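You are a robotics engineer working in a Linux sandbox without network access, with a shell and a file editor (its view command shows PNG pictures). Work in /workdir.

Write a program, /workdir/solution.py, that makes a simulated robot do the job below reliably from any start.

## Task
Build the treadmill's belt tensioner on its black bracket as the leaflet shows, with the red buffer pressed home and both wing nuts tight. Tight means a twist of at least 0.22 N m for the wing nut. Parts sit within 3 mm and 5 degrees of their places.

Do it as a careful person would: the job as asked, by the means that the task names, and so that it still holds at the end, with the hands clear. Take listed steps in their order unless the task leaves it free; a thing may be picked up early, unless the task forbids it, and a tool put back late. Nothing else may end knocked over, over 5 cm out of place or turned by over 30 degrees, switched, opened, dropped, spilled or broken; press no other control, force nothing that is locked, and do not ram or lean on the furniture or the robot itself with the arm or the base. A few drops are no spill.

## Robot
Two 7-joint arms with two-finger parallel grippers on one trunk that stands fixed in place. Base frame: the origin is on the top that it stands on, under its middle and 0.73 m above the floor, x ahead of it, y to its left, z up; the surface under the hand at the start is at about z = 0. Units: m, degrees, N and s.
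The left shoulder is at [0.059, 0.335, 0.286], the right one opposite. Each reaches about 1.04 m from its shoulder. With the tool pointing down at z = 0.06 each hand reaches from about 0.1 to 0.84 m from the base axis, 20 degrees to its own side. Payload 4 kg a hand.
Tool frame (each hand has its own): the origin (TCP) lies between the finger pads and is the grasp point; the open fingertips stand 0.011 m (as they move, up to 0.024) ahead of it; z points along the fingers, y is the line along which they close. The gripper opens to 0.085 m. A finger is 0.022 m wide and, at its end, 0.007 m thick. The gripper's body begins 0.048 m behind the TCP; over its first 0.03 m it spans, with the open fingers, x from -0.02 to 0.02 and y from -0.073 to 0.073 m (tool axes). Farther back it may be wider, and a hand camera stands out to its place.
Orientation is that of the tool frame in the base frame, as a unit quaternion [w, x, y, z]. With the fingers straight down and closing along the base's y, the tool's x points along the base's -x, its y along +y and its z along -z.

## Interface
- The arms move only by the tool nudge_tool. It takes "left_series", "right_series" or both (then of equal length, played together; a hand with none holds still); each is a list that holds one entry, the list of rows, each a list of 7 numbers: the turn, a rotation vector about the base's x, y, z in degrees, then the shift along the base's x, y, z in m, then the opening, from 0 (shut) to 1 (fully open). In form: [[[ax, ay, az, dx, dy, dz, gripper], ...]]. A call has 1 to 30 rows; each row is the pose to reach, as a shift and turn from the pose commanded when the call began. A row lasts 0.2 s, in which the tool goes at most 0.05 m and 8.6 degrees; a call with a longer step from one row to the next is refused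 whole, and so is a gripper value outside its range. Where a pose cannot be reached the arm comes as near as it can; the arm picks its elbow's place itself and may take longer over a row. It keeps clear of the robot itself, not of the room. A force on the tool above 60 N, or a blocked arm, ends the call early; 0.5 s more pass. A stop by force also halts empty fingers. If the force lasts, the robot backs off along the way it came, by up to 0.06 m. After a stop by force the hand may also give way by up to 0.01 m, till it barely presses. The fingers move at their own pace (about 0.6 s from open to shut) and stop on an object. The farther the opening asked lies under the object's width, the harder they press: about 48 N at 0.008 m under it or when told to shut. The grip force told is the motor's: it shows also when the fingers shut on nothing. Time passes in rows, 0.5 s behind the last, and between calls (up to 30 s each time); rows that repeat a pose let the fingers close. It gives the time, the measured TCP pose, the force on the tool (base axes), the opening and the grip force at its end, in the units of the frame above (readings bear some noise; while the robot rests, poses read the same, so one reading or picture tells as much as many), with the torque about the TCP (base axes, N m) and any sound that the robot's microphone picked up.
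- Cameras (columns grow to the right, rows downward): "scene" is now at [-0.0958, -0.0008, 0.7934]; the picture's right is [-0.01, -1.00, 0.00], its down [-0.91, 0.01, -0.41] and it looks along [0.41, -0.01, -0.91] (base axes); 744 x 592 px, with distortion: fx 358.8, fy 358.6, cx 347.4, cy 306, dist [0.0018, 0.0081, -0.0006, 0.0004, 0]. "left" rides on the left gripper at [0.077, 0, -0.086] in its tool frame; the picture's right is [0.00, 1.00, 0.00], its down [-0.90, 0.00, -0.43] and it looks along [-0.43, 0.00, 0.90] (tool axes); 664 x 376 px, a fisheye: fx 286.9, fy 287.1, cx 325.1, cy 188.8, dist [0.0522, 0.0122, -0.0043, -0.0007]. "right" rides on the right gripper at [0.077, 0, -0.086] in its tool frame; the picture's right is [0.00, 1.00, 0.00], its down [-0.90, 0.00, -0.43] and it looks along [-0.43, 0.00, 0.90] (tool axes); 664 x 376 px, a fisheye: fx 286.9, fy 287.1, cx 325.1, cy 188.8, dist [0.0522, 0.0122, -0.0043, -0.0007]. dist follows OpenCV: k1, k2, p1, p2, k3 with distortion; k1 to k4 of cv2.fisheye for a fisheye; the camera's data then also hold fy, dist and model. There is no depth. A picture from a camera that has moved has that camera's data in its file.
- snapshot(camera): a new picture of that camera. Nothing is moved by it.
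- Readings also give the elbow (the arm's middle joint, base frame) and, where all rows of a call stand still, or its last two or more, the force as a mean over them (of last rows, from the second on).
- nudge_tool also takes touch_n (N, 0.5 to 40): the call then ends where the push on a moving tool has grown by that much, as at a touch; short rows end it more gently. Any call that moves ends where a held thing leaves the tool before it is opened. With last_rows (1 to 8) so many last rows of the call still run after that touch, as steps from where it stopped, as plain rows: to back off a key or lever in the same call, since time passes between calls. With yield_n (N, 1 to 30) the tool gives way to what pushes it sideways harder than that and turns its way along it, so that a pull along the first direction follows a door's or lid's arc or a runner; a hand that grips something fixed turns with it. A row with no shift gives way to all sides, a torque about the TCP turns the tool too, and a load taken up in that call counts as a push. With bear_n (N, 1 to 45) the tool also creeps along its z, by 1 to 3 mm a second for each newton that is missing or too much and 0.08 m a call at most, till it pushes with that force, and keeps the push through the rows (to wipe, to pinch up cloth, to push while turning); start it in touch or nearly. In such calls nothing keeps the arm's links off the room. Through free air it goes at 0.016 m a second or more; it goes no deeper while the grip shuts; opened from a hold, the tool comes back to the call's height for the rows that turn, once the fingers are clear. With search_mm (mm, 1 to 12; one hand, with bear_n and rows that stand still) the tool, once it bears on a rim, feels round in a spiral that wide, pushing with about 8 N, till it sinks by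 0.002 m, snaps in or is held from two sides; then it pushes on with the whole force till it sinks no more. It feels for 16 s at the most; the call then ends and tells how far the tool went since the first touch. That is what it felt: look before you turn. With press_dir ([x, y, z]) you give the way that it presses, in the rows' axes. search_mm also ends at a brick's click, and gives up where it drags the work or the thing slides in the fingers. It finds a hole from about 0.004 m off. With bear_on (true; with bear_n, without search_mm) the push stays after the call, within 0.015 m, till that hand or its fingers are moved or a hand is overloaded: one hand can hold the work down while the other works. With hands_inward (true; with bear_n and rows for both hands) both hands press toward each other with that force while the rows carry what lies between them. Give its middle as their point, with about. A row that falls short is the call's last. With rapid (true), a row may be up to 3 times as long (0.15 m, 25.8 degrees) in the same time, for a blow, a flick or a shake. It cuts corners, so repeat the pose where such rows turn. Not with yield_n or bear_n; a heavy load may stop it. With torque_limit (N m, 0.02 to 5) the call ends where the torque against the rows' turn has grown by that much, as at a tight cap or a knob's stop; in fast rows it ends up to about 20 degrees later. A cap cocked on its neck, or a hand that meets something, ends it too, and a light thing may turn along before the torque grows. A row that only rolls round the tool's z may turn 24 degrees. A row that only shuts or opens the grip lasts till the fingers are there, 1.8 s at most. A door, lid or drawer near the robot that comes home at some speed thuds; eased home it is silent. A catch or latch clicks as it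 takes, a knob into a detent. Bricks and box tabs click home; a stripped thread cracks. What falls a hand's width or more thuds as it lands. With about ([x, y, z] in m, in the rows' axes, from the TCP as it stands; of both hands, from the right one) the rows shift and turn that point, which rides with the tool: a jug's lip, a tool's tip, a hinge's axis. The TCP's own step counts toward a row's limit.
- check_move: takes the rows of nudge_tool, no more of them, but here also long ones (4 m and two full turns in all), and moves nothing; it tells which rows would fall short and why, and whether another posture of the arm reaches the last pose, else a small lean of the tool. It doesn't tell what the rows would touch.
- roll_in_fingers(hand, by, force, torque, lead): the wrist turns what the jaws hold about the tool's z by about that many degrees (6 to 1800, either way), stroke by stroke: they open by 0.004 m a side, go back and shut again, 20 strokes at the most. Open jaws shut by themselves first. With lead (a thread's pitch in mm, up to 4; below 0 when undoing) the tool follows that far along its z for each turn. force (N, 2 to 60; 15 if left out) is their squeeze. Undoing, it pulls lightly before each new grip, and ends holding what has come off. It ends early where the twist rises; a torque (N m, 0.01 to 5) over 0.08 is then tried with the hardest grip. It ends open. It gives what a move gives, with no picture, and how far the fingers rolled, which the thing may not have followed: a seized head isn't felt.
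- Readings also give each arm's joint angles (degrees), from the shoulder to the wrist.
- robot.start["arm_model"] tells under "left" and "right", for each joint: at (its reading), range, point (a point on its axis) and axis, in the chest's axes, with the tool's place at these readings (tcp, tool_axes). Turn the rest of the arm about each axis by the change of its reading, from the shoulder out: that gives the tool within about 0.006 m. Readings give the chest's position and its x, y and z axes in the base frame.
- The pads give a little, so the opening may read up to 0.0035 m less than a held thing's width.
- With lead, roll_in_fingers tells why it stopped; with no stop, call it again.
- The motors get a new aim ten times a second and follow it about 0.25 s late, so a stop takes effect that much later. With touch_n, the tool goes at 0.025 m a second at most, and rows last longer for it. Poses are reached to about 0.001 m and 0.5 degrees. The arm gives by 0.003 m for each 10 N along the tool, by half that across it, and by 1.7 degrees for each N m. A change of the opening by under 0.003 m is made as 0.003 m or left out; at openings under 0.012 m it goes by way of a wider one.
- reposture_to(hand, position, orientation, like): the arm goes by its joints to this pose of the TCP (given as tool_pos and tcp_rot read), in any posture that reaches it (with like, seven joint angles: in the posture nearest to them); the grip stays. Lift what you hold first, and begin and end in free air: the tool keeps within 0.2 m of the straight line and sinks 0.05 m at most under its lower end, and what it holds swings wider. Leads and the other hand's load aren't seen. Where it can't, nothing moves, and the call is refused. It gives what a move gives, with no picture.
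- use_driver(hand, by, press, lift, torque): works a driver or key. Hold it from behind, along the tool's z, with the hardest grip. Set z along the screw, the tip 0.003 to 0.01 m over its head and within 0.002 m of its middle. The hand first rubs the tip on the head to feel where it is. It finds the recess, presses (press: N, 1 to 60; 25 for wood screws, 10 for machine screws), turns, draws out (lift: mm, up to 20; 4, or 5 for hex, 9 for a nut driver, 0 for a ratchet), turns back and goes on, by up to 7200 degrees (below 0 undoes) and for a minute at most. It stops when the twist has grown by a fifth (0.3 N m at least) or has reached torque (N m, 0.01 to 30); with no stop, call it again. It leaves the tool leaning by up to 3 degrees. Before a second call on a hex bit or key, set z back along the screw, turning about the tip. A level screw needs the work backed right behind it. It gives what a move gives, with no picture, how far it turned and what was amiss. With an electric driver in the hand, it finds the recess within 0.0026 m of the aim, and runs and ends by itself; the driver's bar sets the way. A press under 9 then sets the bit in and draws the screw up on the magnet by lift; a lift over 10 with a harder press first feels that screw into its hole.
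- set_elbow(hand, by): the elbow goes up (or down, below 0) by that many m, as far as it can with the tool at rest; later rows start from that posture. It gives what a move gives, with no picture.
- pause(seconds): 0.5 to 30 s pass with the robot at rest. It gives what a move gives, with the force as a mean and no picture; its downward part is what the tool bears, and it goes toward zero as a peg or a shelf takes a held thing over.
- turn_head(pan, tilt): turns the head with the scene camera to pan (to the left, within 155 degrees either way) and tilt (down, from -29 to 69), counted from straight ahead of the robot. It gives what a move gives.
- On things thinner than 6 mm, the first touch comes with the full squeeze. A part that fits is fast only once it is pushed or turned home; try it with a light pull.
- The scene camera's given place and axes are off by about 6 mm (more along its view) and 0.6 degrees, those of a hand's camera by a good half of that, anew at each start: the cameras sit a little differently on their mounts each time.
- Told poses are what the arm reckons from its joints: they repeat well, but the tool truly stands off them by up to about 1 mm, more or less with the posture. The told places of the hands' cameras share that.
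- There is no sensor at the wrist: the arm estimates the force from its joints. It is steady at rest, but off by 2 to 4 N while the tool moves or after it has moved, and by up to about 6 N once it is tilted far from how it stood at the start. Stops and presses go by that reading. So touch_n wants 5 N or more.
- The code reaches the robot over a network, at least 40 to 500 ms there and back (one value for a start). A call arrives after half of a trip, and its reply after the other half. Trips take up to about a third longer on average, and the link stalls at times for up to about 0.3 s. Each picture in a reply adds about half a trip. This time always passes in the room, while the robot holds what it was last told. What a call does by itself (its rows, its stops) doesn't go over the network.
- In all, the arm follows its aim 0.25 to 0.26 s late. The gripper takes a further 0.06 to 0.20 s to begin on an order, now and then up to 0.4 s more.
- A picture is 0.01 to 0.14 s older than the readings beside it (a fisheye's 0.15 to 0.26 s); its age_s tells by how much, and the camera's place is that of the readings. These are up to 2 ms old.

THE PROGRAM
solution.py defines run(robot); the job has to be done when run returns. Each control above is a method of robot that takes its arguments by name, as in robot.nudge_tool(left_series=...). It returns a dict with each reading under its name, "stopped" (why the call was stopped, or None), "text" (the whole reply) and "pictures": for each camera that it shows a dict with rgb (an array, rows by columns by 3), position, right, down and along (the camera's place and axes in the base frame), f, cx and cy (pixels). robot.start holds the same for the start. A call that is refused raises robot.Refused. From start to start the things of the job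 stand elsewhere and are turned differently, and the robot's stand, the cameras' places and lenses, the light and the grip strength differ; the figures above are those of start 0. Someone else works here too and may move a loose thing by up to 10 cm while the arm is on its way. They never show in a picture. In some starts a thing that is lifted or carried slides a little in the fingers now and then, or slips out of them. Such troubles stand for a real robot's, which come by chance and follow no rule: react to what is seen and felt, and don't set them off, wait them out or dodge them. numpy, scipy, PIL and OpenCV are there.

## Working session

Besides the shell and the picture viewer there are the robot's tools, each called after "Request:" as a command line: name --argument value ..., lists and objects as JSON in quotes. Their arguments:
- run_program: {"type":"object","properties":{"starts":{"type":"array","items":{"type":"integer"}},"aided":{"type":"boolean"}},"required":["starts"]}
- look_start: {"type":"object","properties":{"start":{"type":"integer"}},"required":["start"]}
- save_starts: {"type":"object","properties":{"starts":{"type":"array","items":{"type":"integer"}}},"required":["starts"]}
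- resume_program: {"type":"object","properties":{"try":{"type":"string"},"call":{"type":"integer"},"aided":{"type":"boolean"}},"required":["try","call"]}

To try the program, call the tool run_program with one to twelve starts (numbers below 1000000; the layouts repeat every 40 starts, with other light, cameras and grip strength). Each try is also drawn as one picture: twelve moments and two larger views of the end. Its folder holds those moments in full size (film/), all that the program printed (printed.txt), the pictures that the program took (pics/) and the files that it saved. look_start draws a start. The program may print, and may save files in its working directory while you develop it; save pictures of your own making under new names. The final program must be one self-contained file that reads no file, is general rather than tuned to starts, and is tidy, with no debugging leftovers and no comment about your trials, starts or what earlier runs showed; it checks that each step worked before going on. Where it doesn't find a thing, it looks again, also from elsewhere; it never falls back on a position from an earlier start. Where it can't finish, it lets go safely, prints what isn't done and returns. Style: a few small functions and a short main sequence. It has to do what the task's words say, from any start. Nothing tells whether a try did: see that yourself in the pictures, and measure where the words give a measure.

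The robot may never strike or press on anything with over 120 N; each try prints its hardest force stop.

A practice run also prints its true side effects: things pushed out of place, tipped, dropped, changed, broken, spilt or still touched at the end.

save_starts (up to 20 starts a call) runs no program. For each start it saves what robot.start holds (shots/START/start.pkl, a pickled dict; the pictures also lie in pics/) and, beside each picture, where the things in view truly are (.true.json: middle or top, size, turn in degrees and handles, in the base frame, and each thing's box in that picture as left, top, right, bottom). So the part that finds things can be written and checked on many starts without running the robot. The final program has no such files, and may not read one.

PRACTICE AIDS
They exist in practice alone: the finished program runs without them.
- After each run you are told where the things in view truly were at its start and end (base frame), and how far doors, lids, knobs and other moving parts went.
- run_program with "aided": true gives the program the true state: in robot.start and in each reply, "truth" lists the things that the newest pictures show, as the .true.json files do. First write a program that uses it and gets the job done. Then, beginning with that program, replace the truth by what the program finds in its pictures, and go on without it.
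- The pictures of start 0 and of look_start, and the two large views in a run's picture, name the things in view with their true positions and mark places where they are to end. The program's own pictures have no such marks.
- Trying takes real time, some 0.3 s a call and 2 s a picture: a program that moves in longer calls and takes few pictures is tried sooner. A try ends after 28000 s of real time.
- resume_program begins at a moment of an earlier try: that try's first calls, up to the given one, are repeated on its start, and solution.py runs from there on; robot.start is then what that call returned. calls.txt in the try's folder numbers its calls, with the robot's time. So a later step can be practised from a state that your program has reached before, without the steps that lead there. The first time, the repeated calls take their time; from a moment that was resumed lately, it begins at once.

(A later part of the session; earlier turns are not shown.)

```bash
cd /workdir && cat src/a_geom.py src/c_parts.py src/e_fit.py src/j_table.py
```

```text
"""Builds the treadmill's belt tensioner on its bracket, in the order of the leaflet.

Lengths are in mm and angles in degrees; a pose is a 4 x 4 matrix in the base frame. Parts are found by
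fitting their shapes to the pictures of the hand cameras.
"""
import copy
from collections import namedtuple
from functools import cache, cached_property, reduce
from itertools import islice, pairwise, product

import cv2
import numpy as np
from scipy import ndimage
from scipy.spatial.transform import Rotation


class Trouble(Exception):
    """A step did not work out."""


# ------------------------------------------------------------------------------------------------ poses

def pose(shift=(0, 0, 0), turn=(0, 0, 0)):
    """The pose made of a shift and a rotation vector."""
    T = np.eye(4)
    T[:3, :3], T[:3, 3] = cv2.Rodrigues(np.radians(np.array(turn, float)))[0], shift
    return T


def rot_x(angle):
    return pose(turn=(angle, 0, 0))


def rot_y(angle):
    return pose(turn=(0, angle, 0))


def rot_z(angle):
    return pose(turn=(0, 0, angle))


def lifted(T, height):
    return pose((0, 0, height)) @ T


def placed(T, position):
    """The pose turned like T that stands at the given position."""
    T = T.copy()
    T[:3, 3] = position
    return T


def apply(T, points):
    """The points as seen from outside a pose, or from outside each of a stack of poses."""
    shift = T[..., None, :3, 3] if np.ndim(points) > 1 else T[..., :3, 3]
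    return np.asarray(points, float) @ np.swapaxes(T[..., :3, :3], -1, -2) + shift


def chain(*stacks):
    """All products of one pose out of each stack."""
    return reduce(lambda a, b: (a[:, None] @ b).reshape(-1, 4, 4), (np.reshape(stack, (-1, 4, 4)) for stack in stacks))


def dot(a, b):
    return (a * b).sum(-1)


def norm(v):
    return np.linalg.norm(v, axis=-1)


def unit(v):
    return v / (norm(v)[..., None] + 1e-9)


def angle_between(a, b):
    return np.degrees(np.arccos(np.clip(dot(unit(a), unit(b)), -1, 1)))


def lean_of(tools):
    return angle_between(tools[..., :3, 2], -UP)


def turn_of(R):
    return Rotation.from_matrix(R[:3, :3]).as_rotvec(degrees=True)


def heading(v):
    return np.degrees(np.arctan2(v[1], v[0]))


def wrap(angle):
    return (angle + 180) % 360 - 180


def swing(a, b):
    """The shortest rotation vector that takes direction a to direction b."""
    return unit(np.cross(a, b)) * angle_between(a, b)


inv = np.linalg.inv
UP = np.array([0.0, 0.0, 1.0])
DOWN = rot_y(180)
SIDEWAYS = pose(turn=120 * unit(np.ones(3)))

# ------------------------------------------------------------------------------------------------ parts

WING = [(7.3, 1.7), (12, 3.4), (19.6, 11.2), (19.1, 17.6), (17.2, 20), (11.6, 19.3), (7.3, 11.3)]
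SHAPES = {
    "bush": Shape([Cylinder(14.7, 0, 8), Cylinder(8.8, 8, 21.6)], [Cylinder(5.5, 0, 21.6)]),
    "buffer": Shape([Cylinder(12.9, 0, 7), Cylinder(7.8, 7, 22.3)], [Cylinder(4.3, 0, 22.3)]),
    "arm": Shape([box(-20, 115, -18, 18, 0, 12), Cylinder(5, 12, 52, x=95), Cylinder(4, 52, 74, x=95)],
                 [Cylinder(9.6, 0, 12), Cylinder(8.65, 0, 12, x=50)], spacing=2.5),
    "washer": Shape([Cylinder(12, 0, 4)], [Cylinder(4.8, 0, 4)], mirrors=True),
    "nut": Shape([Cylinder(8, 0, 10)] + [Prism(WING, -1.75, 1.75, rot_z(a) @ rot_x(90)) for a in (0, 180)],
                 [Cylinder(4.5, 0, 10)], spacing=1.2),
    "spacer": Shape([Cylinder(9, 0, 12)], [Cylinder(5.7, 0, 12)], spacing=1.2),
    "bearing": Shape([Cylinder(14.5, 0, 9)], [Cylinder(5.6, 0, 9)], list(product((7.5, 12.7), (0, 9))), mirrors=True),
    "pulley": Shape([Cylinder(27.5, 0, 2.5), Cylinder(24, 2.5, 25.5), Cylinder(27.5, 25.5, 28)],
                    [Cylinder(15.5, 0, 9), Cylinder(8, 9, 19), Cylinder(15.5, 19, 28)], spacing=2.5),
    "guide": Shape([box(-9, 9, -36, 36, 0, 62)], [Cylinder(3.4, 0, 26, y=y) for y in (-24, 24)], spacing=2.5),
    "bracket": Shape([Cylinder(5, 0, 20), Cylinder(4, 20, 43), Cylinder(4, 0, 21, x=50),
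                      box(85.5, 110.5, -15, 15, 0, 8), *(Cylinder(3, 0, 25, x=138, y=y) for y in (24, -24))]),
}
FREE_MIDDLE = (55, 130, 0)
PLATE = Shape([box(-40, 150, -50, 50, -8, 0)], spacing=5)
BOARD = Shape([box(-265, 375, -70, 240, -17, -8), *(box(x - 4, x + 4, 30, 70, -8, 0) for x in (-100, -200)),
               *(box(7.5, 102.5, y - 5, y + 5, -8, -2) for y in (-56, 56)),
               *(box(x - 5, x + 5, -25, 25, -8, -2) for x in (-46, 156)),
               *(Cylinder(radius, z0, z1, x, y) for x, y in ((-95, 130), (200, 130), (275, 135), (275, -30), (210, -30))
                 for radius, z0, z1 in ((8, -8, 0), (3.5, 0, 4)))], spacing=5)
# ---------------------------------------------------------------------------------------------- fitting

FREE, LEVEL = (20, 20, 2, 20, 20, 20), (20, 20, 2, 0.02, 0.02, 20)


def refine(shape, start, views, spread=FREE, widths=(4, 3, 2, 2, 1.5, 1.5)):
    """Moves a shape till its edges lie on those of the pictures; the spread says how far it may shift and turn."""
    T, moved, stiffness = start, np.zeros(6), np.diag(1 / np.square(spread))
    for width in widths:
        middle, rows = apply(T, shape.middle), []
        for view in views:
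            points, pixels, normals = view.outline(shape, T)
            if len(points):
                pull = (view.slopes(points) * normals[:, None]).sum(2)
                rows.append(np.c_[pull, np.radians(np.cross(points - middle, pull)),
                                  np.transpose(view.nearest_edges(pixels, normals, width))])
        if not rows:
            break
        rows, step = np.vstack(rows), np.zeros(6)
        slopes, (offsets, clarity) = rows[:, :6], rows[:, 6:].T
        for _ in range(4):
            weighted = slopes.T * clarity / (1 + (3 * (offsets - slopes @ step) / width) ** 2) / 2
            step = np.linalg.solve(weighted @ slopes + stiffness, weighted @ offsets - stiffness @ moved)
        T, moved = pose(middle + step[:3], step[3:]) @ pose(-middle) @ T, moved + step
    return T


def agreement(shape, T, views):
    """The share of a shape's edges that the pictures show where they should be."""
    hits = [np.zeros(5)]
    for view in views:
        _, pixels, normals = view.outline(shape, T)
        if len(pixels):
            offsets, clarity = view.nearest_edges(pixels, normals, 2)
            hits.append(np.minimum(2 * clarity, 1) * np.exp(-(offsets / 1.2) ** 2))
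    return np.concatenate(hits).mean()


class OpenFingers:
    """Edges of the open gripper that its camera sees, in the tool frame."""

    middle = MOUNT[:3, 3]
    lines = [(10.8, 50.2, 8.7, 10.1, 43.75, 9.7), (7.8, 42.65, 11.45, -4.9, 42.65, 11.45),
             (-10.6, 42.65, 6, -10.65, 42.65, -24.5), (7.5, 55.8, -10.1, 7.55, 55.8, -21.4),
             (7.9, 66.3, -33.2, 7.9, 61.1, -31.3), (17.3, 29.15, -48.95, 17.5, 23.75, -55.3),
             (10.75, 13.3, -48.15, 11.35, 7.75, -48.45), (11.35, 49.2, 1, 11.5, 49.05, -22.8),
             (11.5, 43.9, 9.5, 11.6, 43.9, -22.6), (11.9, 49.8, -26.65, 11.45, 46.1, -26.1)]

    def edges(self, eye):
        return joined([line(*np.reshape(ends, (2, 3)) * (1, side, 1), 1) for ends in self.lines for side in (-1, 1)])


def shift_scores(view, shape, T, shifts, maps):
    """How well the edges of a shape meet those of a picture, for each of many small shifts of its pose."""
    points, pixels, normals = view.outline(shape, T)
    if len(points) < 10:
        return np.zeros(len(shifts))
    some = np.linspace(0, len(points) - 1, min(len(points), 120)).astype(int)
    ways = np.round(np.arctan2(normals[some, 1], normals[some, 0]) * 8 / np.pi).astype(int) % 8
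    moves = np.round(shifts @ view.slopes(points.mean(0))).astype(int)
    low, high = moves.min(0), moves.max(0) + 1
    width, height = high - low
    corners = np.clip(np.round(pixels[some]).astype(int) + low + 64, 0, np.subtract(maps.shape[:0:-1], high - low))
    scores = sum(maps[way, y:y + height, x:x + width] for way, (x, y) in zip(ways, corners))
    return scores[moves[:, 1] - low[1], moves[:, 0] - low[0]] / len(some)


def scan(shape, guesses, views, reach, blur, spread=FREE, keep=5):
    """Shifts each guessed pose about within reach, refines the best ones and gives the one that agrees most."""
    step = max(0.5, max(reach) / 14)
    shifts = np.array(list(product(*(step * np.arange(-int(r / step), int(r / step) + 1) for r in reach))))
    maps = [np.pad(ndimage.gaussian_filter(view.edge_maps, (0, blur, blur)), ((0, 0), (64, 64), (64, 64)))
            for view in views]
    ranked = []
    for T in guesses:
        scores = sum(shift_scores(view, shape, T, shifts, m) for view, m in zip(views, maps))
        ranked.append((scores.max(), pose(shifts[scores.argmax()]) @ T))
    ranked.sort(key=lambda entry: -entry[0])
    fits = [refine(shape, T, views, spread, (3 * blur, 2 * blur, 3, 2, 2, 1.5, 1.5)) for _, T in ranked[:keep]]
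    return max(((T, agreement(shape, T, views)) for T in fits), key=lambda entry: entry[1])


def find_mount(views):
    """How a camera truly sits on its hand, from where it sees the open finger pads."""
    views = [view.from_hand() for view in views]
    for view in views:
        view.blockers = []
    guesses = [pose((x, 0, z)) for x in range(-9, 10, 3) for z in range(-14, 15)]
    seen, _ = scan(OpenFingers(), guesses, views, (2, 8, 0), 1, (4, 3, 4, 0.25, 0.25, 0.25))
    return inv(seen) @ MOUNT
# ------------------------------------------------------------------------------------------------ table

SURVEY = [(370, 450, 0), (370, 120, 0), (210, 120, 15), (240, 520, 15)]


class Missing(Trouble):
    """A part is not where it was thought to be."""


class Job:
    """What is known of the table, and the two hands that work on it."""

    def __init__(self, robot):
        self.hands = [Hand(robot, "right"), Hand(robot, "left")]
        self.ground, self.board = Relief([(TRUNK, np.eye(4))]), None
        self.loose, self.fitted, self.misses, self.surveys = [], [], [], 0

    def things(self, but=None):
        return [part for part in self.fitted + self.loose if part is not but]

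    def steps_left(self):
        return STEPS[len(self.fitted[1:]):]

    def relief(self, but=None):
        return Relief(self.things(but), self.ground)

    def base(self, kind):
        return next(part for part in self.fitted if part.kind == kind)

    def seat(self, step):
        return self.base(step.base).pose @ pose((step.x, 0, step.z))

    def active_hand(self):
        return max(self.hands, key=lambda hand: norm((hand.aim - hand.rest)[:3, 3]))

    def misses_of(self, part):
        """How often a part was not found, or not caught, at the place where this one lies."""
        return sum(kind == part.kind and norm(place - part.middle) < 15 for kind, place in self.misses)

    def park(self, hand):
        if not np.allclose(hand.aim, hand.rest) and (hand.is_twisted() or not hand.travel(hand.rest, self.relief())):
            hand.straighten()

    def use(self, hand):
        """Makes room for a hand, and sees to it that its arm is in the usual posture."""
        for other in self.hands:
            if other is not hand:
                self.park(other)
        if hand.is_twisted():
            hand.straighten()

    def sweep(self, hand):
        """Pictures of one hand's side of the table, from other places than the last time."""
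        self.use(hand)
        hand.opening, shift = OPEN, [(0, 0, 0), (-30, -50, 0), (-15, 60, 0)][self.surveys % 3]
        poses = [upright_tool(x, hand.side * y, 275) @ rot_y(-lean) for x, y, lean in np.add(SURVEY, shift)]
        views = [hand.look() for T in poses if hand.travel(T, self.relief())]
        hand.mount = find_mount(views) if hand.mount is MOUNT else hand.mount
        for view in views:
            view.mount = hand.mount
        return views

    def survey(self):
        """Looks over the table for the parts that are still needed."""
        for hand in self.hands if self.board is None else ():
            hand.straighten()
        overview = Overview([view for hand in self.hands for view in self.sweep(hand)], self.misses_of)
        self.surveys += 1
        if self.board is None:
            self.board = overview.find_board()
            self.ground = Relief([(shape, self.board) for shape in (BOARD, PLATE, BEHIND)], self.ground)
            self.fitted = [Part("bracket", self.board)]
        overview.keep_to(self.board)
        kinds = [step.kind for step in self.steps_left()]
        self.loose = overview.find_parts(kinds, [(TRUNK, np.eye(4)), *self.fitted], (PLATE, self.board))
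        trace("survey", self.board, *(f"{p.kind} {np.round(p.middle)}" for p in self.loose))

    def goal_sets(self, part, step, seat_too=True):
        """Yields where a part may go next, the best kind of place first."""
        seat, relief = self.seat(step), self.relief(but=part)
        above = chain(pose(seat[:3, 3]), [upright_tool(0, 0, 25, yaw) for yaw in (120, 180, 240)])
        fitters = [hand for hand in self.hands if hand.strain(above).min() < np.inf] or self.hands
        if seat_too:
            yield seat_goals(step, seat, 16)
        yield board_goals(part, upright_turns(part), self.board, fitters, relief)
        if seat_too and part.kind not in ("buffer", "arm", "guide"):
            yield seat_goals(step, seat, 56)
        yield board_goals(part, lying_turns(part), self.board, fitters, relief)

    def plans(self, part, step, favourite):
        """Yields ways of bringing a part nearer to its seat, best first."""
        relief = self.relief()
        wings_and_hub = apply(part.pose, [(-22, 0, 14), (0, 0, HUB / 2), (22, 0, 14)])
        is_steady = part.pose[2, 2] > 0.9 or np.ptp(self.ground.heights[self.ground.cells(wings_and_hub)]) < 1
        usable = [faces for faces in FACES[part.kind] if is_steady or faces is not WING_TIPS]
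        holds = {hand: [hold for faces in usable for hold in holds_on(faces, part, hand, relief)]
                 for hand in self.hands}
        hands = {hand: 0 if hand is favourite else 8 for hand in self.hands}
        for goals in self.goal_sets(part, step):
            yield from ranked_plans(hands, holds, goals, self.relief(but=part))[:18:3]

    def approach(self, options, part):
        """Brings an empty hand to the first of some (hand, poses) that it can go through."""
        relief = self.relief(but=part)
        for hand, (first, *then) in options:
            self.use(hand)
            if norm(turn_of(first @ inv(hand.aim))) < 25 and norm((first - hand.aim)[:2, 3]) < 25:
                if not hand.move(first, step=10, rest=1):
                    return hand, then
            elif hand.travel(first, relief, then):
                return hand, then
        raise Trouble(f"the {part.kind} cannot be reached on its seat")
```

```bash
cd /workdir && cat src/h_find.py src/g_hand.py
```

```text
# ---------------------------------------------------------------------------------------------- finding

BOARD_COLOUR = (0.78, 0.68, 0.5)
COLOURS = {  # lowest and highest hue, saturation and brightness
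    "black": ((0, 0, 0), (360, 0.45, 0.42)), "grey": ((0, 0, 0.35), (360, 0.19, 9)),
    "red": ((345, 0.5, 0.15), (12, 1, 9)), "orange": ((12, 0.45, 0.5), (27, 1, 9)),
    "yellow": ((33, 0.6, 0.1), (60, 1, 9)), "blue": ((190, 0.45, 0.15), (230, 1, 9)),
}
LOOKS = {  # colour and radius from above, in the order in which the parts are sought
    "arm": ("blue", 66), "guide": ("yellow", 40), "pulley": ("grey", 27), "buffer": ("red", 13),
    "bearing": ("orange", 13), "bush": ("yellow", 15), "spacer": ("yellow", 9), "washer": ("grey", 12),
    "nut": ("grey", 14),
}
RESTS = {  # the ways in which a part may lie
    "arm": [rot_y(0), rot_y(13), rot_y(-13), *(rot_x(roll) for roll in (20, -20, 90, -90))],
    "guide": [rot_y(0), rot_y(90), rot_x(90)],
    "nut": [rot_y(0), rot_y(180), rot_x(123), *(rot_x(90) @ rot_z(roll) for roll in (-18, 0, 18))],
    **{kind: [rot_y(tilt) for tilt in (0, 28, 100, 180)] for kind in ("bush", "buffer")},
    **{kind: [rot_y(tilt) for tilt in (0, 28, 90)] for kind in ("pulley", "bearing", "spacer")},
    "washer": [rot_y(0), rot_y(28)],
}
ROUND = ("bush", "buffer", "pulley", "bearing", "spacer", "washer")
EITHER_WAY_UP = ("pulley", "bearing", "spacer", "washer")
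LEVELS = np.array([0, 9, 17])
ON_TABLE = (20, 20, 0.01, 0.01, 0.01, 20)


class Part:
    def __init__(self, kind, T):
        self.kind, self.shape, self.pose = kind, SHAPES[kind], T

    def __iter__(self):
        return iter((self.shape, self.pose))

    @property
    def middle(self):
        return apply(self.pose, self.shape.middle)


def turned(shape, T, turn):
    """A pose turned about the middle of its shape."""
    middle = apply(T, shape.middle)
    return pose(middle, turn) @ pose(-middle) @ T


def resting(shape, turn, level):
    """The pose, turned like this, that has its middle over the origin and its lowest point at a level."""
    T = placed(turn, -turn[:3, :3] @ shape.middle)
    return lifted(T, level - apply(T, shape.corners)[:, 2].min())


def shows_holes(T, views):
    """Above zero where the pictures show the guide's holes in the bottom face that this pose gives it."""
    spots, score = apply(T, [(0, y, 0) for y in (24, -24, 16, -16, 31, -31)]), 0
    for view in views:
        facing = dot(unit(view.eye - T[:3, 3]), -T[:3, 2])
        if facing > 0.35 and view.shows(spots).all():
            holes, inner, outer = view.colours(spots)[:, :2].sum(1).reshape(3, 2)
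            score += facing * (0.87 - (holes / np.minimum(inner, outer)).mean()) / norm(view.eye - T[:3, 3])
    return score


def tidied(kind, T, views, up=UP):
    """Of the poses that look alike, the one that is the right way up if it can be, with a level y axis if round."""
    shape = SHAPES[kind]
    flipped = turned(shape, T, 180 * T[:3, 1])
    if kind == "guide":
        return max(T, flipped, key=lambda T: shows_holes(T, views) + 1e-4 * T[:3, 2] @ up)
    T = flipped if kind in EITHER_WAY_UP and T[2, 2] < 0 else T
    return T @ rot_z(heading(T[2])) if kind in ROUND else T


def fit_lying(kind, middle, views, level=11):
    """The pose of a part that lies about a place and a level, and how well the pictures agree with it."""
    shape = SHAPES[kind]
    guesses = [pose(middle) @ rot_z(yaw) @ resting(shape, rest, level - middle[2]) for rest in RESTS[kind]
               for yaw in range(0, 1 if kind in ROUND and abs(rest[2, 2]) > 0.99 else 360, 15)]
    blur = max(1, 10 * shape.radius / norm(views[0].eye - middle))
    reach = 8 + shape.radius / 8
    T, quality = scan(shape, guesses, views, (reach, reach, 13), blur)
    T = T @ rot_z(heading(T[2])) if kind in ROUND else T
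    axis = abs(T[2, :3]).argmax()
    square = refine(shape, turned(shape, T, swing(T[:3, axis] * T[2, axis], UP)), views, LEVEL, (2, 2, 1.5, 1.5))
    if agreement(shape, square, views) > quality - 0.04:
        T = square
    if kind == "nut" and abs(T[2, 2]) < 0.25:
        T = turned(shape, T, swing(T[:3, 2], T[:3, 2] * (1, 1, 0)))
    drop = min(LEVELS - apply(T, shape.corners)[:, 2].min(), key=abs)
    if abs(drop) < 3:
        T = refine(shape, lifted(T, drop), views, ON_TABLE, (3, 2, 2))
    return T, quality


def fit_held(part, views, squeeze):
    """Where a part sits in the hand: about where it was taken, unless the pictures clearly show that it has moved."""
    downward, views = -unit(views[-1].tool[2, :3] * (1, 0, 1)), [view.from_hand() for view in views]
    shape = Group([(part.shape, np.diag([1, squeeze if part.kind == "buffer" else 1, 1, 1]) @ part.grip)], part.grip)
    firm = refine(shape, part.grip, views, (1.5, 0.3, 0.4, 0.7, 1, 0.7))
    slides = [pose(length * downward) @ part.grip for length in range(-8, 11, 2)]
    swings = [pose((0, 0, 18), (0, angle, 0)) @ pose((0, 0, -18)) @ part.grip for angle in range(-40, 41, 4)]
    poses, qualities = zip((firm, agreement(shape, firm, views)),
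                           scan(shape, slides, views, (1, 1, 1), 1, (1.5, 0.3, 1, 1, 2, 1), keep=3),
                           scan(shape, swings, views, (3, 1, 8), 1, (2, 0.5, 3, 2, 5, 2), keep=3))
    trace("held", part.kind, *(x for T, q in zip(poses, qualities) for x in (inv(part.grip) @ T, q)), grip=part.grip, squeeze=squeeze)
    return poses[np.subtract(qualities, (0, 0.19, 0.28)).argmax()]


def has_colour(view, colour):
    """Which pixels of a picture are of this colour."""
    low, high = np.array(COLOURS[colour])
    hsv = cv2.cvtColor(view.rgb * view.balance, cv2.COLOR_RGB2HSV)
    has_hue = (hsv[..., 0] - low[0]) % 360 <= (high[0] - low[0] - 1e-3) % 360
    return has_hue & ((hsv >= low) & (hsv <= high))[..., 1:].all(-1)


class Overview:
    """Pictures from above, laid onto planes over the table to look for patches of colour."""

    def __init__(self, views, misses_of):
        self.views, self.misses_of = views, misses_of
        self.places = np.moveaxis(np.mgrid[5:22:8, -50:560:2, -640:640:2], 0, -1)[..., [1, 2, 0]]
        self.pixels = [np.float32(view.project(self.places)) for view in views]
        self.area = self.places[0, ..., 0] < 440
        self.weights = [self.worth(view, self.places[1]) for view in views]

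    @staticmethod
    def worth(view, places):
        return (330 / norm(places - view.eye)) ** 4

    def best_views(self, place, things):
        views = [view.among(things) for view in self.views]
        around = place + 15 * np.vstack([np.eye(3), -np.eye(3)[:2], np.zeros(3)])
        return sorted(views, key=lambda view: -self.worth(view, place) * view.shows(around).mean() ** 2)[:3]

    def patches(self, colour, radius, things):
        """The places that look most like a patch of this colour and size, best first."""
        found, total = 0, 0.15
        for view, pixels, weight in zip(self.views, self.pixels, self.weights):
            free = view.among(things).unblocked()
            both = np.float32(np.dstack([has_colour(view, colour) * free, free]))
            match, free = np.moveaxis([cv2.remap(both, plane, None, cv2.INTER_LINEAR) for plane in pixels], -1, 0)
            found, total = found + weight * match, total + weight * free
        off = 2 * norm(np.moveaxis(np.mgrid[-45:46, -45:46], 0, -1))
        inner, outer = off <= radius, (off > radius + 6) & (off < radius + 20)
        kernel = inner / inner.sum() - outer / outer.sum()
        scores = np.array([cv2.filter2D(plane, -1, kernel) for plane in self.area * found / total])
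        least = max(0.04, 0.3 * scores.max())
        while scores.max() > least:
            place = self.places[np.unravel_index(scores.argmax(), scores.shape)]
            yield place, scores.max()
            scores[:, norm((self.places[0] - place)[..., :2]) < 1.3 * radius + 4] = 0

    def find_board(self):
        """The pose of the board, which has the bracket at its origin."""
        whole, fits = Shape(SHAPES["bracket"].solids + PLATE.solids + BOARD.solids[:1], spacing=4), []
        for place, _ in islice(self.patches("black", 66, [(TRUNK, np.eye(4))]), 3):
            turns = [rot_z(yaw) for yaw in range(0, 360, 5)]
            guesses = chain(pose((*place[:2], 17)), turns, pose(-PLATE.middle * (1, 1, 0)))
            fits.append(scan(whole, guesses, self.best_views(place, []), (48, 48, 0), 3, ON_TABLE))
        if not fits or max(quality for _, quality in fits) < 0.4:
            raise Trouble("the bracket is not to be seen")
        return refine(BOARD, max(fits, key=lambda fit: fit[1])[0], self.views, ON_TABLE)

    def keep_to(self, board):
        """Limits the search to the board's surroundings, and balances the pictures by its colour."""
        wood = apply(board, list(product(range(-250, 370, 15), range(70, 235, 15), [-8])))
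        for view in self.views:
            alike = [other for other in self.views if other.mount is view.mount and other.shows(wood).any()]
            view.balance = np.float32(BOARD_COLOUR / np.median(np.vstack(
                [other.colours(wood[other.shows(wood)]) for other in alike]), 0))
        area = Shape([box(-430, 105, -400, 244, -99, 99), box(105, 540, -400, 296, -99, 99)])
        self.area = area.distance(apply(inv(board), self.places[0])) < 0

    def find(self, kind, count, things, least):
        """Up to so many parts of a kind that the pictures show at least this well."""
        fits = []
        for place, score in islice(self.patches(*LOOKS[kind], things), count + 2 if count else 0):
            T, quality = fit_lying(kind, place, self.best_views(place, things))
            if quality > least:
                part = Part(kind, tidied(kind, T, self.views))
                fits.append((quality * score ** 0.2 * 0.85 ** self.misses_of(part), part))
        return [part for _, part in sorted(fits, key=lambda fit: -fit[0])[:count]]

    def find_parts(self, kinds, things, plate):
        """The parts of these kinds among the things that are known. The lettered plate is searched last."""
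        parts = []
        for kind in sorted(set(kinds), key=list(LOOKS).index):
            is_grey = LOOKS[kind][0] == "grey"
            found = self.find(kind, kinds.count(kind), things + parts + [plate] * is_grey, 0.5)
            parts += found + self.find(kind, is_grey * (kinds.count(kind) - len(found)), things + parts + found, 0.63)
        return parts
# ------------------------------------------------------------------------------------------------ hands

UPPER_ARM, FOREARM, WRIST = 421.0, 314.0, 309.5
NOTHING = np.zeros((0, 3))


def between(a, b, share):
    return placed(pose(turn=share * turn_of(b @ inv(a))) @ a, a[:3, 3] + share * (b[:3, 3] - a[:3, 3]))


def in_rows(goals, step=48):
    """Poses that lead straight from goal to goal, by at most a step in each row."""
    poses = []
    for a, b in pairwise(goals):
        count = 1 + int(max(norm((b - a)[:3, 3]) / step, norm(turn_of(b @ inv(a))) / 8.4))
        poses += [between(a, b, (k + 1) / count) for k in range(count)]
    return poses


def lean_and_yaw(tool):
    lean = swing(-UP, tool[:3, 2])
    return lean, heading(-(pose(turn=-lean) @ tool)[:2, 0])


def upright_tool(x, y, z, yaw=180):
    return pose((x, y, z)) @ rot_z(yaw) @ DOWN


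class Hand:
    """One arm with its gripper and camera. It keeps track of the pose that was commanded last."""

    def __init__(self, robot, name):
        self.robot, self.name = robot, name
        self.side = 1 if name == "left" else -1
        self.shoulder = 1000 * np.add(robot.start["chest position"], robot.start["arm_model"][name]["point"][1])
        self.home, self.rest = upright_tool(340, 130 * self.side, 180), upright_tool(300, 700 * self.side, 350)
        self.mount, self.opening, self.load, self.heard = MOUNT, OPEN, NOTHING, ""
        self.read(robot.start)
        self.aim = self.pose

    def read(self, reply):
        self.pose = pose(np.multiply(reply[self.name + "_tool_pos"], 1000),
                         Rotation.from_quat(np.roll(reply[self.name + "_tcp_rot"], -1)).as_rotvec(degrees=True))
        self.force = np.array(reply[self.name + "_contact_force"])
        self.torque = np.array(reply[self.name + "_wrist_torque"])
        self.gap = 1000 * reply[self.name + "_finger_gap"]
        self.is_holding = reply[self.name + "_finger_force"] > 1.5
        self.heard += reply.get("heard") or ""
        self.joints = reply[self.name + "_joint angles"]
        return reply["stopped"] or ("out of reach" if "out of reach" in reply["text"] else None)

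    def series(self, poses):
        """The rows for a run of poses, counted from the aim."""
        rows, last = [], np.zeros(3)
        for T in poses:
            turn = turn_of(T @ inv(self.aim))
            last = turn - 360 * unit(turn) if norm(turn - last) > 180 else turn
            rows.append(np.r_[last, (T - self.aim)[:3, 3] / 1000, self.opening / OPEN].tolist())
        return {self.name + "_series": [rows]}

    def order(self, control, **arguments):
        """Has the robot do something. Tells why it stopped short, if it did."""
        try:
            return self.read(control(**arguments))
        except self.robot.Refused as refusal:
            raise Trouble(f"the {self.name} arm cannot do as asked: {refusal}") from refusal

    def play(self, poses, **options):
        """Goes through the poses, a row each. Tells why it stopped short, if it did."""
        for first in range(0, len(poses), 30):
            rows = poses[first:first + 30]
            stopped = self.order(self.robot.nudge_tool, **self.series(rows), **options)
            if stopped and "line" in stopped:
                way = unit((rows[-1] - self.aim)[:3, 3])
                self.aim = pose(way * (way @ (self.pose - self.aim)[:3, 3])) @ self.aim
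            else:
                self.aim = self.pose if stopped else rows[-1]
            if stopped:
                return stopped
        return None

    def move(self, *goals, step=48, rest=0, opening=None, **options):
        self.opening = self.opening if opening is None else min(opening, OPEN)
        poses = in_rows([self.aim, *goals], step) or [self.aim]
        return self.play(poses + poses[-1:] * rest, **options)

    def height_over(self, T):
        return self.pose[2, 3] - T[2, 3]

    def let_go(self, width, rise=30):
        self.move(opening=width + PLAY, rest=1)
        self.load = NOTHING
        self.move(lifted(self.aim, rise), step=15)

    def set_down(self):
        """Lowers what it still holds till that touches something, and lets go of it there."""
        if len(self.load) and self.is_holding:
            self.move(lifted(self.aim, -apply(self.aim, self.load)[:, 2].min()), step=4, touch_n=7)
            self.let_go(self.gap)
        self.load = NOTHING

    def look(self):
        return View(self.robot.snapshot(camera=self.name)["pictures"][self.name], self.pose, self.mount, self.gap)

    def straighten(self):
        """Goes to its place of rest in the usual posture: elbow up, and the wrist in the middle of its range."""
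        self.move(lifted(self.aim, max(0, 350 - self.aim[2, 3])))
        stopped = self.order(self.robot.reposture_to, hand=self.name, position=(self.rest[:3, 3] / 1000).tolist(),
                             orientation=np.roll(Rotation.from_matrix(self.rest[:3, :3]).as_quat(), 1).tolist(),
                             like=[-heading(self.rest[:3, 3] - self.shoulder), 20, 0, 80, 0, 80, 0])
        self.aim = self.pose if stopped else self.rest

    def is_twisted(self):
        return self.joints[1] < 0 or abs(self.joints[2]) > 65 or self.joints[5] < -20

    def posture(self, tools):
        """With the elbow up: the wrist's distance from the shoulder, its bend and its roll."""
        ahead, outward = tools[..., :3, 2], tools[..., :3, 0]
        span = tools[..., :3, 3] - WRIST * ahead - self.shoulder
        length, along = norm(span)[..., None], unit(span)
        to_elbow = (UPPER_ARM ** 2 - FOREARM ** 2 + length ** 2) / (2 * length)
        rise = np.sqrt(np.maximum(UPPER_ARM ** 2 - to_elbow ** 2, 0))
        forearm = unit(span - to_elbow * along - rise * unit(UP - along * along[..., 2:]))
        back = unit(np.cross(forearm, np.cross(UP, along)))
        back = back - (dot(back, ahead) / (1.001 + dot(forearm, ahead)))[..., None] * (forearm + ahead)
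        roll = np.arctan2(dot(np.cross(back, outward), ahead), dot(back, outward))
        return length[..., 0], angle_between(forearm, ahead), np.degrees(roll)

    def strain(self, tools):
        """For each pose, a cost for being awkward to reach; infinite where it is out of reach."""
        length, bend, roll = self.posture(tools)
        cost = (roll / 55) ** 2 + np.maximum(abs(length - 470) - 160, 0) / 8 + np.maximum(bend - 90, 0) / 3
        reached = (length > 256) & (length < 712) & (bend < 110) & (abs(roll) < 140)
        return np.where(reached, cost + lean_of(tools) / 8 + (lean_of(tools) / 14) ** 2, np.inf)

    def points(self):
        return np.vstack([*hull(round(self.gap)), *hull(round(self.opening)), self.load])

    def arc(self, start, goal, height):
        """Poses that lead up to a height, round the arm's own foot and down to the goal."""
        ends = [lifted(T, max(0, height - apply(T, self.points())[:, 2].min())) for T in (start, goal)]
        (lean0, yaw0), (lean1, yaw1) = (lean_and_yaw(T) for T in ends)
        wrists = [apply(T, (0, 0, -WRIST)) - self.shoulder for T in ends]
        roll0, roll1 = self.posture(np.array(ends))[2]
        expected = wrap(heading(wrists[1]) - heading(wrists[0])) - (roll1 - roll0)
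        yaw = expected + wrap(yaw1 - yaw0 - expected)
        nearest = min(290, *(norm(wrist[:2]) for wrist in wrists))
        poses = [ends[0]]
        for share in np.linspace(0, 1, 2 + int(max(norm(wrists[1] - wrists[0]) / 140, abs(yaw) / 50)))[1:-1]:
            T = pose(turn=lean0 + share * (lean1 - lean0)) @ rot_z(yaw0 + share * yaw) @ DOWN
            wrist = wrists[0] + share * (wrists[1] - wrists[0])
            wrist[:2] *= max(1, nearest / norm(wrist[:2]))
            x, y, _ = self.shoulder + wrist + WRIST * T[:3, 2]
            poses.append(placed(T, (x, y, ends[0][2, 3] + share * (ends[1][2, 3] - ends[0][2, 3]))))
        return poses + [ends[1], goal]

    def routes(self, start, goal, relief):
        """Yields ways to the goal that pass well above everything: straight ones first, then by way of home."""
        for margin, stops, height in product((14, 4), ([], [self.home]), (105, 135, 190, 280)):
            poses = [T for a, b in pairwise([start, *stops, goal]) for T in self.arc(a, b, height)]
            if relief.is_well_clear(in_rows(poses[:-1]), self.points(), margin).all():
                yield poses

    def can_follow(self, poses):
        try:
            return "short" not in self.robot.check_move(**self.series(poses))["text"]
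        except self.robot.Refused:
            return False

    def travel(self, goal, relief, then=()):
        """Goes to the goal, if it can get there and on through the poses that follow."""
        for poses in islice(self.routes(self.aim, goal, relief), 5):
            if self.can_follow([*poses, *then]):
                if self.move(*poses, rest=2):
                    raise Trouble(f"the {self.name} hand was stopped on its way")
                return True
        return False
```

```bash
cd /workdir && cat dev/e56.py; cat src/b_shapes.py | sed -n 1,133p
```

```text
"""Is a part seen on its pin? Negatives: its own hover pictures; positives: those of the next step."""
from rd import *
import glob
for f in sorted(glob.glob('/workdir/runs/027*/calls.pkl'))[int(sys.argv[1]):6:2]:
    run=f.split('/')[-2]; Tr=calls(run,'trace'); V=views(run); H=[]; k=0
    class R: start=calls(run)[0][2]
    for i,(c,a,m) in enumerate(Tr):
        if a[0]=='fetch': st=m
        if a[0]=='held' and Tr[i+1][1][0]=='base': last=(c,a[1],m['grip'],st,Tr[i+1][1][1])
        if a[0]=='FITTED': H.append(last)
    job=Job(R); out=[]
    for k,step in enumerate(STEPS):
        res=[]
        for j in (k,k+1):
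            if j>11: continue
            c,kind,grip,st,moved=H[j]; job.fitted=[Part(a,T) for a,T in st['fitted']][:k+1]
            vs=[v for v in V if v.n<=c][-4:]; vs=[v.among([(SHAPES[kind],v.tool@grip),*job.fitted]) for v in (vs[0],vs[2])]
            seat=job.seat(step); part=Part(step.kind,lifted(seat,step.entry/2))
            T,q=fit_lying(step.kind,part.middle,vs,max(11,apply(part.pose,part.shape.corners)[:,2].min()-6)); T=tidied(step.kind,T,vs)
            res.append(f"{q:.2f}({norm((T-seat)[:2,3]):.0f},{(T-seat)[2,3]:.0f},{angle_between(T[:3,2],UP):.0f})")
        out.append(step.kind[:3]+' '+'>'.join(res))
    print(run[9:],' '.join(out),flush=True)
# ----------------------------------------------------------------------------------------------- shapes

def line(a, b, spacing):
    """Points along a straight edge, and their tangents."""
    along = np.subtract(b, a, dtype=float)
    count = max(2, int(norm(along) / spacing))
    return a + (np.arange(count)[:, None] + 0.5) / count * along, np.tile(unit(along), (count, 1))


def circle(radius, z, spacing):
    angles = np.linspace(0, 2 * np.pi, max(12, int(2 * np.pi * radius / spacing)), endpoint=False)
    c, s = np.cos(angles), np.sin(angles)
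    return np.c_[radius * c, radius * s, z + 0 * c], np.c_[-s, c, 0 * c]


def joined(edges, frame=np.eye(4)):
    points, tangents = (np.vstack(part) for part in zip(*edges))
    return apply(frame, points), tangents @ frame[:3, :3].T


class Cylinder:
    def __init__(self, radius, z0, z1, x=0, y=0):
        self.radius, self.z0, self.z1, self.frame = radius, z0, z1, pose((x, y, 0))
        self.corners = joined([circle(radius, z, radius / 4) for z in (z0, z1)], self.frame)[0]

    def distance(self, points):
        p = points - self.frame[:3, 3]
        return np.maximum(norm(p[..., :2]) - self.radius, np.maximum(self.z0 - p[..., 2], p[..., 2] - self.z1))

    def span(self, points, rays):
        """How far along the rays from the points the solid begins and ends."""
        p, square = points - self.frame[:3, 3], (rays[:, :2] ** 2).sum(1) + 1e-9
        nearest = -(p[:, :2] * rays[:, :2]).sum(1) / square
        half = np.sqrt(np.maximum(nearest ** 2 - ((p[:, :2] ** 2).sum(1) - self.radius ** 2) / square, 0))
        ends = np.sort([(z - p[:, 2]) / (rays[:, 2] + 1e-9) for z in (self.z0, self.z1)], 0)
        return np.maximum(nearest - half, ends[0]), np.minimum(nearest + half, ends[1])

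    def edges(self, eye, spacing):
        """Both rims, and the two lines that bound the mantle as seen from the eye."""
        edges = [circle(self.radius, z, spacing) for z in (self.z0, self.z1)]
        x, y, _ = eye - self.frame[:3, 3]
        if np.hypot(x, y) > self.radius:
            for side in (-1, 1):
                angle = np.arctan2(y, x) + side * np.arccos(self.radius / np.hypot(x, y))
                foot = self.radius * np.array([np.cos(angle), np.sin(angle), 0])
                edges.append(line(foot + self.z0 * UP, foot + self.z1 * UP, spacing))
        return joined(edges, self.frame)


class Prism:
    """A convex outline, given counterclockwise, drawn out from z0 to z1 of a frame."""

    def __init__(self, outline, z0, z1, frame=np.eye(4)):
        self.low, self.high = (apply(frame, [(x, y, z) for x, y in outline]) for z in (z0, z1))
        self.corners = np.vstack([self.low, self.high])
        up = frame[:3, 2]
        self.normals = np.vstack([unit(np.cross(np.roll(self.low, -1, 0) - self.low, up)), -up, up])
        self.offsets = (self.normals * np.vstack([self.low, self.low[0], self.high[0]])).sum(1)
        self.lines = {}

    def distance(self, points):
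        return (points @ self.normals.T - self.offsets).max(-1)

    def span(self, points, rays):
        slopes = rays @ self.normals.T + 1e-9
        crossings = (self.offsets - points @ self.normals.T) / slopes
        return np.where(slopes < 0, crossings, -1e9).max(1), np.where(slopes > 0, crossings, 1e9).min(1)

    def edges(self, eye, spacing):
        if spacing not in self.lines:
            ends = [*zip(self.low, np.roll(self.low, -1, 0)), *zip(self.high, np.roll(self.high, -1, 0))]
            ends += zip(self.low, self.high) if len(self.low) == 4 else []
            self.lines[spacing] = joined([line(a, b, spacing) for a, b in ends])
        return self.lines[spacing]


def box(x0, x1, y0, y1, z0, z1, frame=np.eye(4)):
    return Prism([(x0, y0), (x1, y0), (x1, y1), (x0, y1)], z0, z1, frame)


class Shape:
    """Solids less their bores. Marks are circles (radius, z) on the surface; sides that mirror show no edges."""

    def __init__(self, solids, bores=(), marks=(), spacing=1.5, mirrors=False):
        self.solids, self.bores, self.marks, self.spacing, self.mirrors = solids, bores, marks, spacing, mirrors
        self.corners = np.vstack([solid.corners for solid in solids])
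        self.middle = (self.corners.min(0) + self.corners.max(0)) / 2
        self.radius = norm(self.corners - self.middle).max()

    def distance(self, points):
        return np.min([solid.distance(points) for solid in self.solids], 0)

    @cached_property
    def points(self):
        """Points spread through the whole shape."""
        lattice = np.array(list(product(*np.linspace(self.corners.min(0), self.corners.max(0), 12).T)))
        return np.vstack([self.corners[::2], lattice[self.distance(lattice) < 0.1]])

    def hides(self, points, eye):
        """Which of the points cannot be seen from the eye."""
        rays = unit(eye - points)
        hollows, through = [bore.span(points, rays) for bore in self.bores], 0
        for solid in self.solids:
            begin, end = solid.span(points, rays)
            begin, end = np.maximum(begin, 0), np.minimum(end, norm(eye - points))
            through = through + np.maximum(end - begin, 0)
            for a, b in hollows:
                through = through - np.maximum(np.minimum(end, b) - np.maximum(begin, a), 0)
        return through > 0.3

    def edges(self, eye):
        """The points of the edges that can be seen from the eye, and their tangents."""
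        points, tangents = joined([solid.edges(eye, self.spacing) for solid in (*self.solids, *self.bores)]
                                  + [circle(radius, z, self.spacing) for radius, z in self.marks])
        keep = ~self.hides(points, eye)
        for bore in self.bores:
            keep &= bore.distance(points) > -0.1
        if self.mirrors and abs(unit(eye - self.middle)[2]) > 0.5:
            keep &= (points - self.middle)[:, 2] * np.sign((eye - self.middle)[2]) > self.middle[2] - 0.1
        return points[keep], tangents[keep]


class Group:
    """Placed shapes that move as one, taken in the frame of a pose."""

    def __init__(self, things, frame):
        self.members = [(shape, inv(frame) @ T) for shape, T in things]
        self.middle = self.members[0][0].middle

    def edges(self, eye):
        points, tangents = joined([joined([shape.edges(apply(inv(T), eye))], T) for shape, T in self.members])
        keep = ~np.any([shape.hides(apply(inv(T), points), apply(inv(T), eye)) for shape, T in self.members], 0)
        return points[keep], tangents[keep]
```

```bash
cd /workdir && cat src/i_plan.py | sed -n 1,170p; cat dev/rd.py | head -50
```

```text
# --------------------------------------------------------------------------------------------- planning

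Step = namedtuple("Step", "kind base x z entry straddle")
STEPS = [  # where each part sits on its base, how far above that it engages, and the opening that presses it
    Step("bush", "bracket", 0, 0, 20, 13),
    Step("buffer", "bracket", 50, 0, 21, 0),
    Step("arm", "bracket", 0, 8, 11.5, 22),
    Step("washer", "bracket", 0, 22, 21, 13),
    Step("nut", "bracket", 0, 26, 17, None),
    Step("spacer", "arm", 95, 12, 40, 13),
    Step("bearing", "arm", 95, 24, 29.7, 14),
    Step("pulley", "arm", 95, 24, 9, 34),
    Step("bearing", "arm", 95, 43, 14, 14),
    Step("washer", "arm", 95, 52, 22, 13),
    Step("nut", "arm", 95, 56, 18, None),
    Step("guide", "bracket", 138, 0, 25, 0),
]
HUB, PITCH, TWIST = 10, 1.25, 0.42

Faces = namedtuple("Faces", "width low high tips headings places cost", defaults=(range(0, 360, 15), [np.eye(4)], 0))
WING_TIPS = Faces(39, 11, 18, 6.5, (90, 270), cost=30)
NUT_ENDS = Faces(19, -3, 3, -7, (0, 180), [pose((0, 0, 9.5), (90, 0, 0))], cost=60)
FACES = {  # where a part can be held: how wide it is between which heights, and how far down the fingertips go
    "bush": [Faces(18, 8, 22, 9), Faces(30, 0, 8, 1)], "buffer": [Faces(16, 8, 23, 9), Faces(26, 0, 8, 1)],
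    "washer": [Faces(25, 0, 4, 0.5)], "spacer": [Faces(18, 0, 12, 1.5)], "bearing": [Faces(30, 0, 9, 5)],
    "pulley": [Faces(55, 0, 28, 0.5)],
    "arm": [Faces(36, 0, 12, 1.5, (0, 180), [pose((x, 0, 0)) for x in (-5, 5, 15, 25, 40, 55, 70, 105)]),
            Faces(10, 26, 50, 30, (90, 270), [pose((95, 0, 0))], cost=60)],
    "nut": [Faces(16, 0, HUB, 2, (0, 180)), WING_TIPS, NUT_ENDS],
    "guide": [Faces(72, 32, 62, 37, (0, 180)), Faces(72, 0, 30, 5, (0, 180)),
              Faces(18, 32, 62, 37, (90, 270), [pose((0, y, 0)) for y in (-24, 0, 24)]),
              Faces(62, -9, 9, -8, (0, 180), [pose((0, y, 31)) @ SIDEWAYS for y in (-18, 0, 18)], cost=40)],
}
Hold = namedtuple("Hold", "cost grip width")
Goals = namedtuple("Goals", "poses costs lean on_seat")


def covered(faces, poses):
    """How long a stretch of the faces lies between the pads, for poses of the faces in the tool frame."""
    lines = list(product((-1, 1), (-1.4, 0, 1.4), np.linspace(faces.low, faces.high, 9)))
    points = apply(poses, [(x, side * faces.width / 2, z) for side, x, z in lines])
    behind = fingertip(faces.width) - points[..., 2]
    inside = (abs(points[..., 0]) < 10.7) & (behind > 0.2) & (behind > abs(points[..., 0]) - 8.5) & (behind < 36)
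    return inside.reshape(-1, 2, 27).mean(2).min(1) * (faces.high - faces.low)


def holds_on(faces, part, hand, relief):
    """The ways of taking a part by some faces; the fingers go as far down as their surroundings allow."""
    middle = (faces.low + faces.high) / 2
    frames = chain(part.pose, faces.places, [rot_z(a) for a in faces.headings])
    roll = wrap(2 * heading(frames[0, 2])) / 2 if faces is WING_TIPS and abs(part.pose[2, 2]) < 0.7 else 0
    ways = chain(pose((0, 0, middle), (0, 0, np.clip(roll, -22, 22))), [rot_y(a) for a in range(0, 360, 10)],
                 [pose((x, 0, middle - faces.tips - fingertip(faces.width))) for x in (0, -3.5, 3.5, -7, 7)])
    tools, frames = chain(frames, ways), np.repeat(frames, len(ways), 0)
    steepest = 6 if faces is WING_TIPS and part.pose[2, 2] < 0.7 else 22 if faces is NUT_ENDS else 62
    keep = (lean_of(tools) < steepest) & np.isfinite(hand.strain(tools))
    tools, frames = tools[keep], frames[keep]
    upward = UP - tools[:, :3, 1] * tools[:, 2:3, 1]
    for most in (2, 2, 2, 2, 4, 8):
        lack = np.clip(0.4 - relief.room(tools, closing_fingers(faces.width), 2), 0, most)
        tools[:, :3, 3] += lack[:, None] * upward / upward[:, 2:]
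    rests = inv(tools) @ frames
    stretch = covered(faces, rests)
    costs = (40 / np.clip(stretch, 0.1, 14) + 0.4 * abs(apply(rests, (0, 0, middle))[:, 0]) + faces.cost
             + 0.1 * norm(apply(tools, (0, 0, 18)) - part.middle) + hand.strain(tools) + hand.strain(lifted(tools, 90)))
    keep = (stretch > 2) & np.isfinite(costs)
    costs = costs[keep] + relief.crowding(tools[keep], faces.width)
    return [Hold(cost, inv(tool) @ part.pose, faces.width) for cost, tool in zip(costs, tools[keep]) if cost < np.inf]


def seat_goals(step, seat, lean):
    """The poses in which a part may be let go on its seat."""
    yaws = {"arm": [0], "guide": [0, 180]}.get(step.kind, range(0, 360, 15))
    drops = [drop + (step.entry - HUB) * (step.kind == "nut") for drop in (0, 2, 4.5, 8, 12)]
    drops = [drop for drop in drops if drop < step.entry - 3.5]
    poses = chain([lifted(seat, drop) for drop in drops], [rot_z(yaw) for yaw in yaws])
    return Goals(poses, 2.0 * np.repeat(drops, len(yaws)), lean, True)


def upright_turns(part):
    """The ways in which a part may be set down so that it stands; a small one that lay may drop the last bit."""
    righting = swing(part.pose[:3, 2], UP)
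    tilts = (0, 14, 27, 35) if norm(righting) > 45 and part.kind != "guide" else (0,)
    yaws = [rot_z(yaw) for yaw in range(0, 360, 30)]
    return chain(yaws, [pose(turn=righting - tilt * unit(righting)) for tilt in tilts], part.pose)


def lying_turns(part):
    """The ways in which a part may be laid on its side, so that a hand can stand it up from there."""
    sides = {"arm": [rot_x(90)], "nut": [rot_x(90), rot_x(123), rot_x(150)]}.get(part.kind, [rot_y(90)])
    sides = [part.pose] if abs(part.pose[2, 2]) < 0.3 else sides
    return [rot_z(way - heading(side[:3, 2])) @ side for side in sides for way in (60, 90, 120, -60, -90, -120)]


def board_goals(part, turns, board, fitters, relief):
    """The poses, turned in one of these ways, in which a part may be laid on the board for a hand that can fit it."""
    spots = apply(board, list(product(range(-230, 350, 20), range(-50, 210, 20), [-8])))
    shifts = [pose(spot) for spot in spots]
    strains = np.min([hand.strain(chain(shifts, upright_tool(0, 0, 25))) for hand in fitters], 0)
    goals = []
    for turn in turns:
        poses = chain(shifts, resting(part.shape, turn, 0))
        corners = apply(inv(board) @ poses, part.shape.corners[::5]) * (1, 1, 0)
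        is_on_board = (BOARD.solids[0].distance(corners - 12 * UP) < 0).all(1)
        is_free = is_on_board & (relief.room(poses, part.shape.points, 14) > -0.5)
        costs = (strains + norm(spots - apply(board, FREE_MIDDLE)) / 15 + (angle_between(turn[:3, 2], UP) / 5.5) ** 2
                 + 15 * (relief.room(poses, part.shape.points, 30) < -0.5) + np.where(is_free, 0, np.inf))
        goals += [(poses[k], costs[k]) for k in np.argsort(costs)[:150] if costs[k] < np.inf]
    return Goals(np.array([T for T, _ in goals]), np.array([cost for _, cost in goals]), 66, False)


def best_goals(hand, hold, goals, relief, slack=0):
    """The best few of the goals for a part that is held in this way, with their costs."""
    tools = goals.poses @ inv(hold.grip)
    costs = goals.costs + hand.strain(tools) + hand.strain(lifted(tools, 80))
    if goals.on_seat:
        lever = norm((apply(tools, (0, 0, 18)) - goals.poses[:, :3, 3])[:, :2])
        costs += np.where(lever < 80, 1.5 * np.maximum(lever - 16, 0), np.inf)
    best = np.argsort(costs)
    best = best[np.isfinite(costs[best]) & (lean_of(tools[best]) < goals.lean)]
    best = best[relief.room(tools[best], hull(hold.width)[1][::5], 7) > 3][:120]
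    costs = costs[best] + relief.crowding(lifted(tools[best], slack), hold.width)
    return [(costs[k], goals.poses[best[k]]) for k in np.argsort(costs)[:4] if costs[k] < np.inf]


def ranked_plans(hands, holds, goals, relief):
    """The cheapest ways of taking a part to one of the goals, as (cost, hand, hold, goal)."""
    plans = []
    for hand, extra in hands.items() if len(goals.poses) else ():
        cosines = [min((goals.poses[:, 2, :3] @ -hold.grip[2, :3]).max(), 1) for hold in holds[hand]]
        leans = np.degrees(np.arccos(cosines))
        order = np.argsort([hold.cost + 2 * (lean / 12) ** 2 for hold, lean in zip(holds[hand], leans)])
        found = ((holds[hand][k], cost, goal) for k in [k for k in order if leans[k] < goals.lean][:250]
                 for cost, goal in best_goals(hand, holds[hand][k], goals, relief)[:1])
        plans += [(extra + hold.cost + cost, hand, hold, goal) for hold, cost, goal in islice(found, 25)]
    return sorted(plans, key=lambda plan: plan[0])


def shoves(hand, part, board, relief):
    """Yields ways of pushing a part to a freer place with the shut fingers, as (cost, hand, first pose, last pose)."""
    highest = max(0, apply(part.pose, part.shape.corners)[:, 2].max() - part.middle[2] - 6)
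    for way, turn, lean, length in product(range(0, 360, 20), (90, -90), (0, 20, -20), (25, 45)):
        frame = pose(part.middle) @ rot_z(way)
        ahead, aside, _ = apply(inv(frame) @ part.pose, part.shape.points).T
        steps = [pose(share * length * frame[:3, 0]) for share in np.linspace(0, 1, 8)]
        behind = pose((ahead[abs(aside) < 16].min() - 12, 0, 0), (lean, 0, 0))
        tools = chain(steps, frame @ behind @ upright_tool(0, 0, fingertip(0), turn))
        drop = relief.room(tools, hull(0)[0], 2).min() - 1.5
        tools, places = lifted(tools, -drop), chain(steps[2:], part.pose)
        floors = relief.room(places, part.shape.points, 0)
        is_clear = floors.min() > -1.5 and floors[-1] < 3 and relief.room(tools, hull(0)[1], 14).min() > 3
        if is_clear and drop > -highest:
            crowded = sum(relief.room(places[-1], part.shape.points, margin) < -1.5 for margin in (4, 7, 14, 30))
            remote = norm(places[-1, :3, 3] - apply(board, FREE_MIDDLE))
            cost = hand.strain(tools).max() + 15 * crowded + 0.7 * remote + length / 3 + 100 * (drop < 0)
            yield cost, hand, tools[0], tools[-1]


def sights(hand, part, relief):
    """Pairs of poses from which a hand can have a close look at a part, best first."""
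    leans = [rot_x(0)] + [rot_z(a) @ rot_x(lean) @ rot_z(-a) for lean in (18, 36) for a in range(0, 360, 45)]
    tools = chain(pose(part.middle), leans, [rot_z(yaw) @ DOWN for yaw in range(0, 360, 30)],
                  [pose((-50, 0, -distance)) for distance in (100, 130, 170)])
    pairs = tools[:, None] @ [pose((0, side * (50 + 0.4 * part.shape.radius), 0)) for side in (-1, 1)]
    costs = hand.strain(pairs).mean(1) + norm(tools[:, :3, 3] - part.middle) / 8
    if part.kind == "guide":  # one of its end faces has to show, to tell where its holes are
        facing = abs(unit(apply(pairs, MOUNT[:3, 3]) - part.middle) @ part.pose[:3, 2]).max(1)
        costs += 300 * np.maximum(0.65 - facing, 0)
    reached = pairs[np.argsort(costs)[:np.isfinite(costs).sum()]]
    return [pair for pair in reached if relief.is_well_clear(pair, hand.points()).all()]
"""Views of a logged run, with truth."""
from data import *
def views(run):
    C=calls(run); out=[]
    for n,(name,args,r) in enumerate(C):
        if isinstance(r,dict) and 'left_finger_gap' in r: last=r
        if name=='snapshot':
            h=args['camera']; gap=1000*last[h+'_finger_gap']
            v=View(r['pictures'][h],gap,tool=told_tool(last,h)); v.n,v.hand,v.gap,v.truth=n,h,gap,r.get('truth') or []; v.force=last[h+'_finger_force']; out.append(v)
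    f=f'/tmp/mounts_{run}.pkl'
    if os.path.exists(f): M=pickle.load(open(f,'rb'))
    else:
        M={h:find_mount([v for v in out if v.hand==h and v.gap>84][:4]) for h in('left','right')}; pickle.dump(M,open(f,'wb'))
    for v in out: v.mount=M[v.hand]
    return out
def true(v,kind):
    return [(1000*np.array(t['centre']),t) for t in v.truth if NAMES.get(t['name'])==kind]
```

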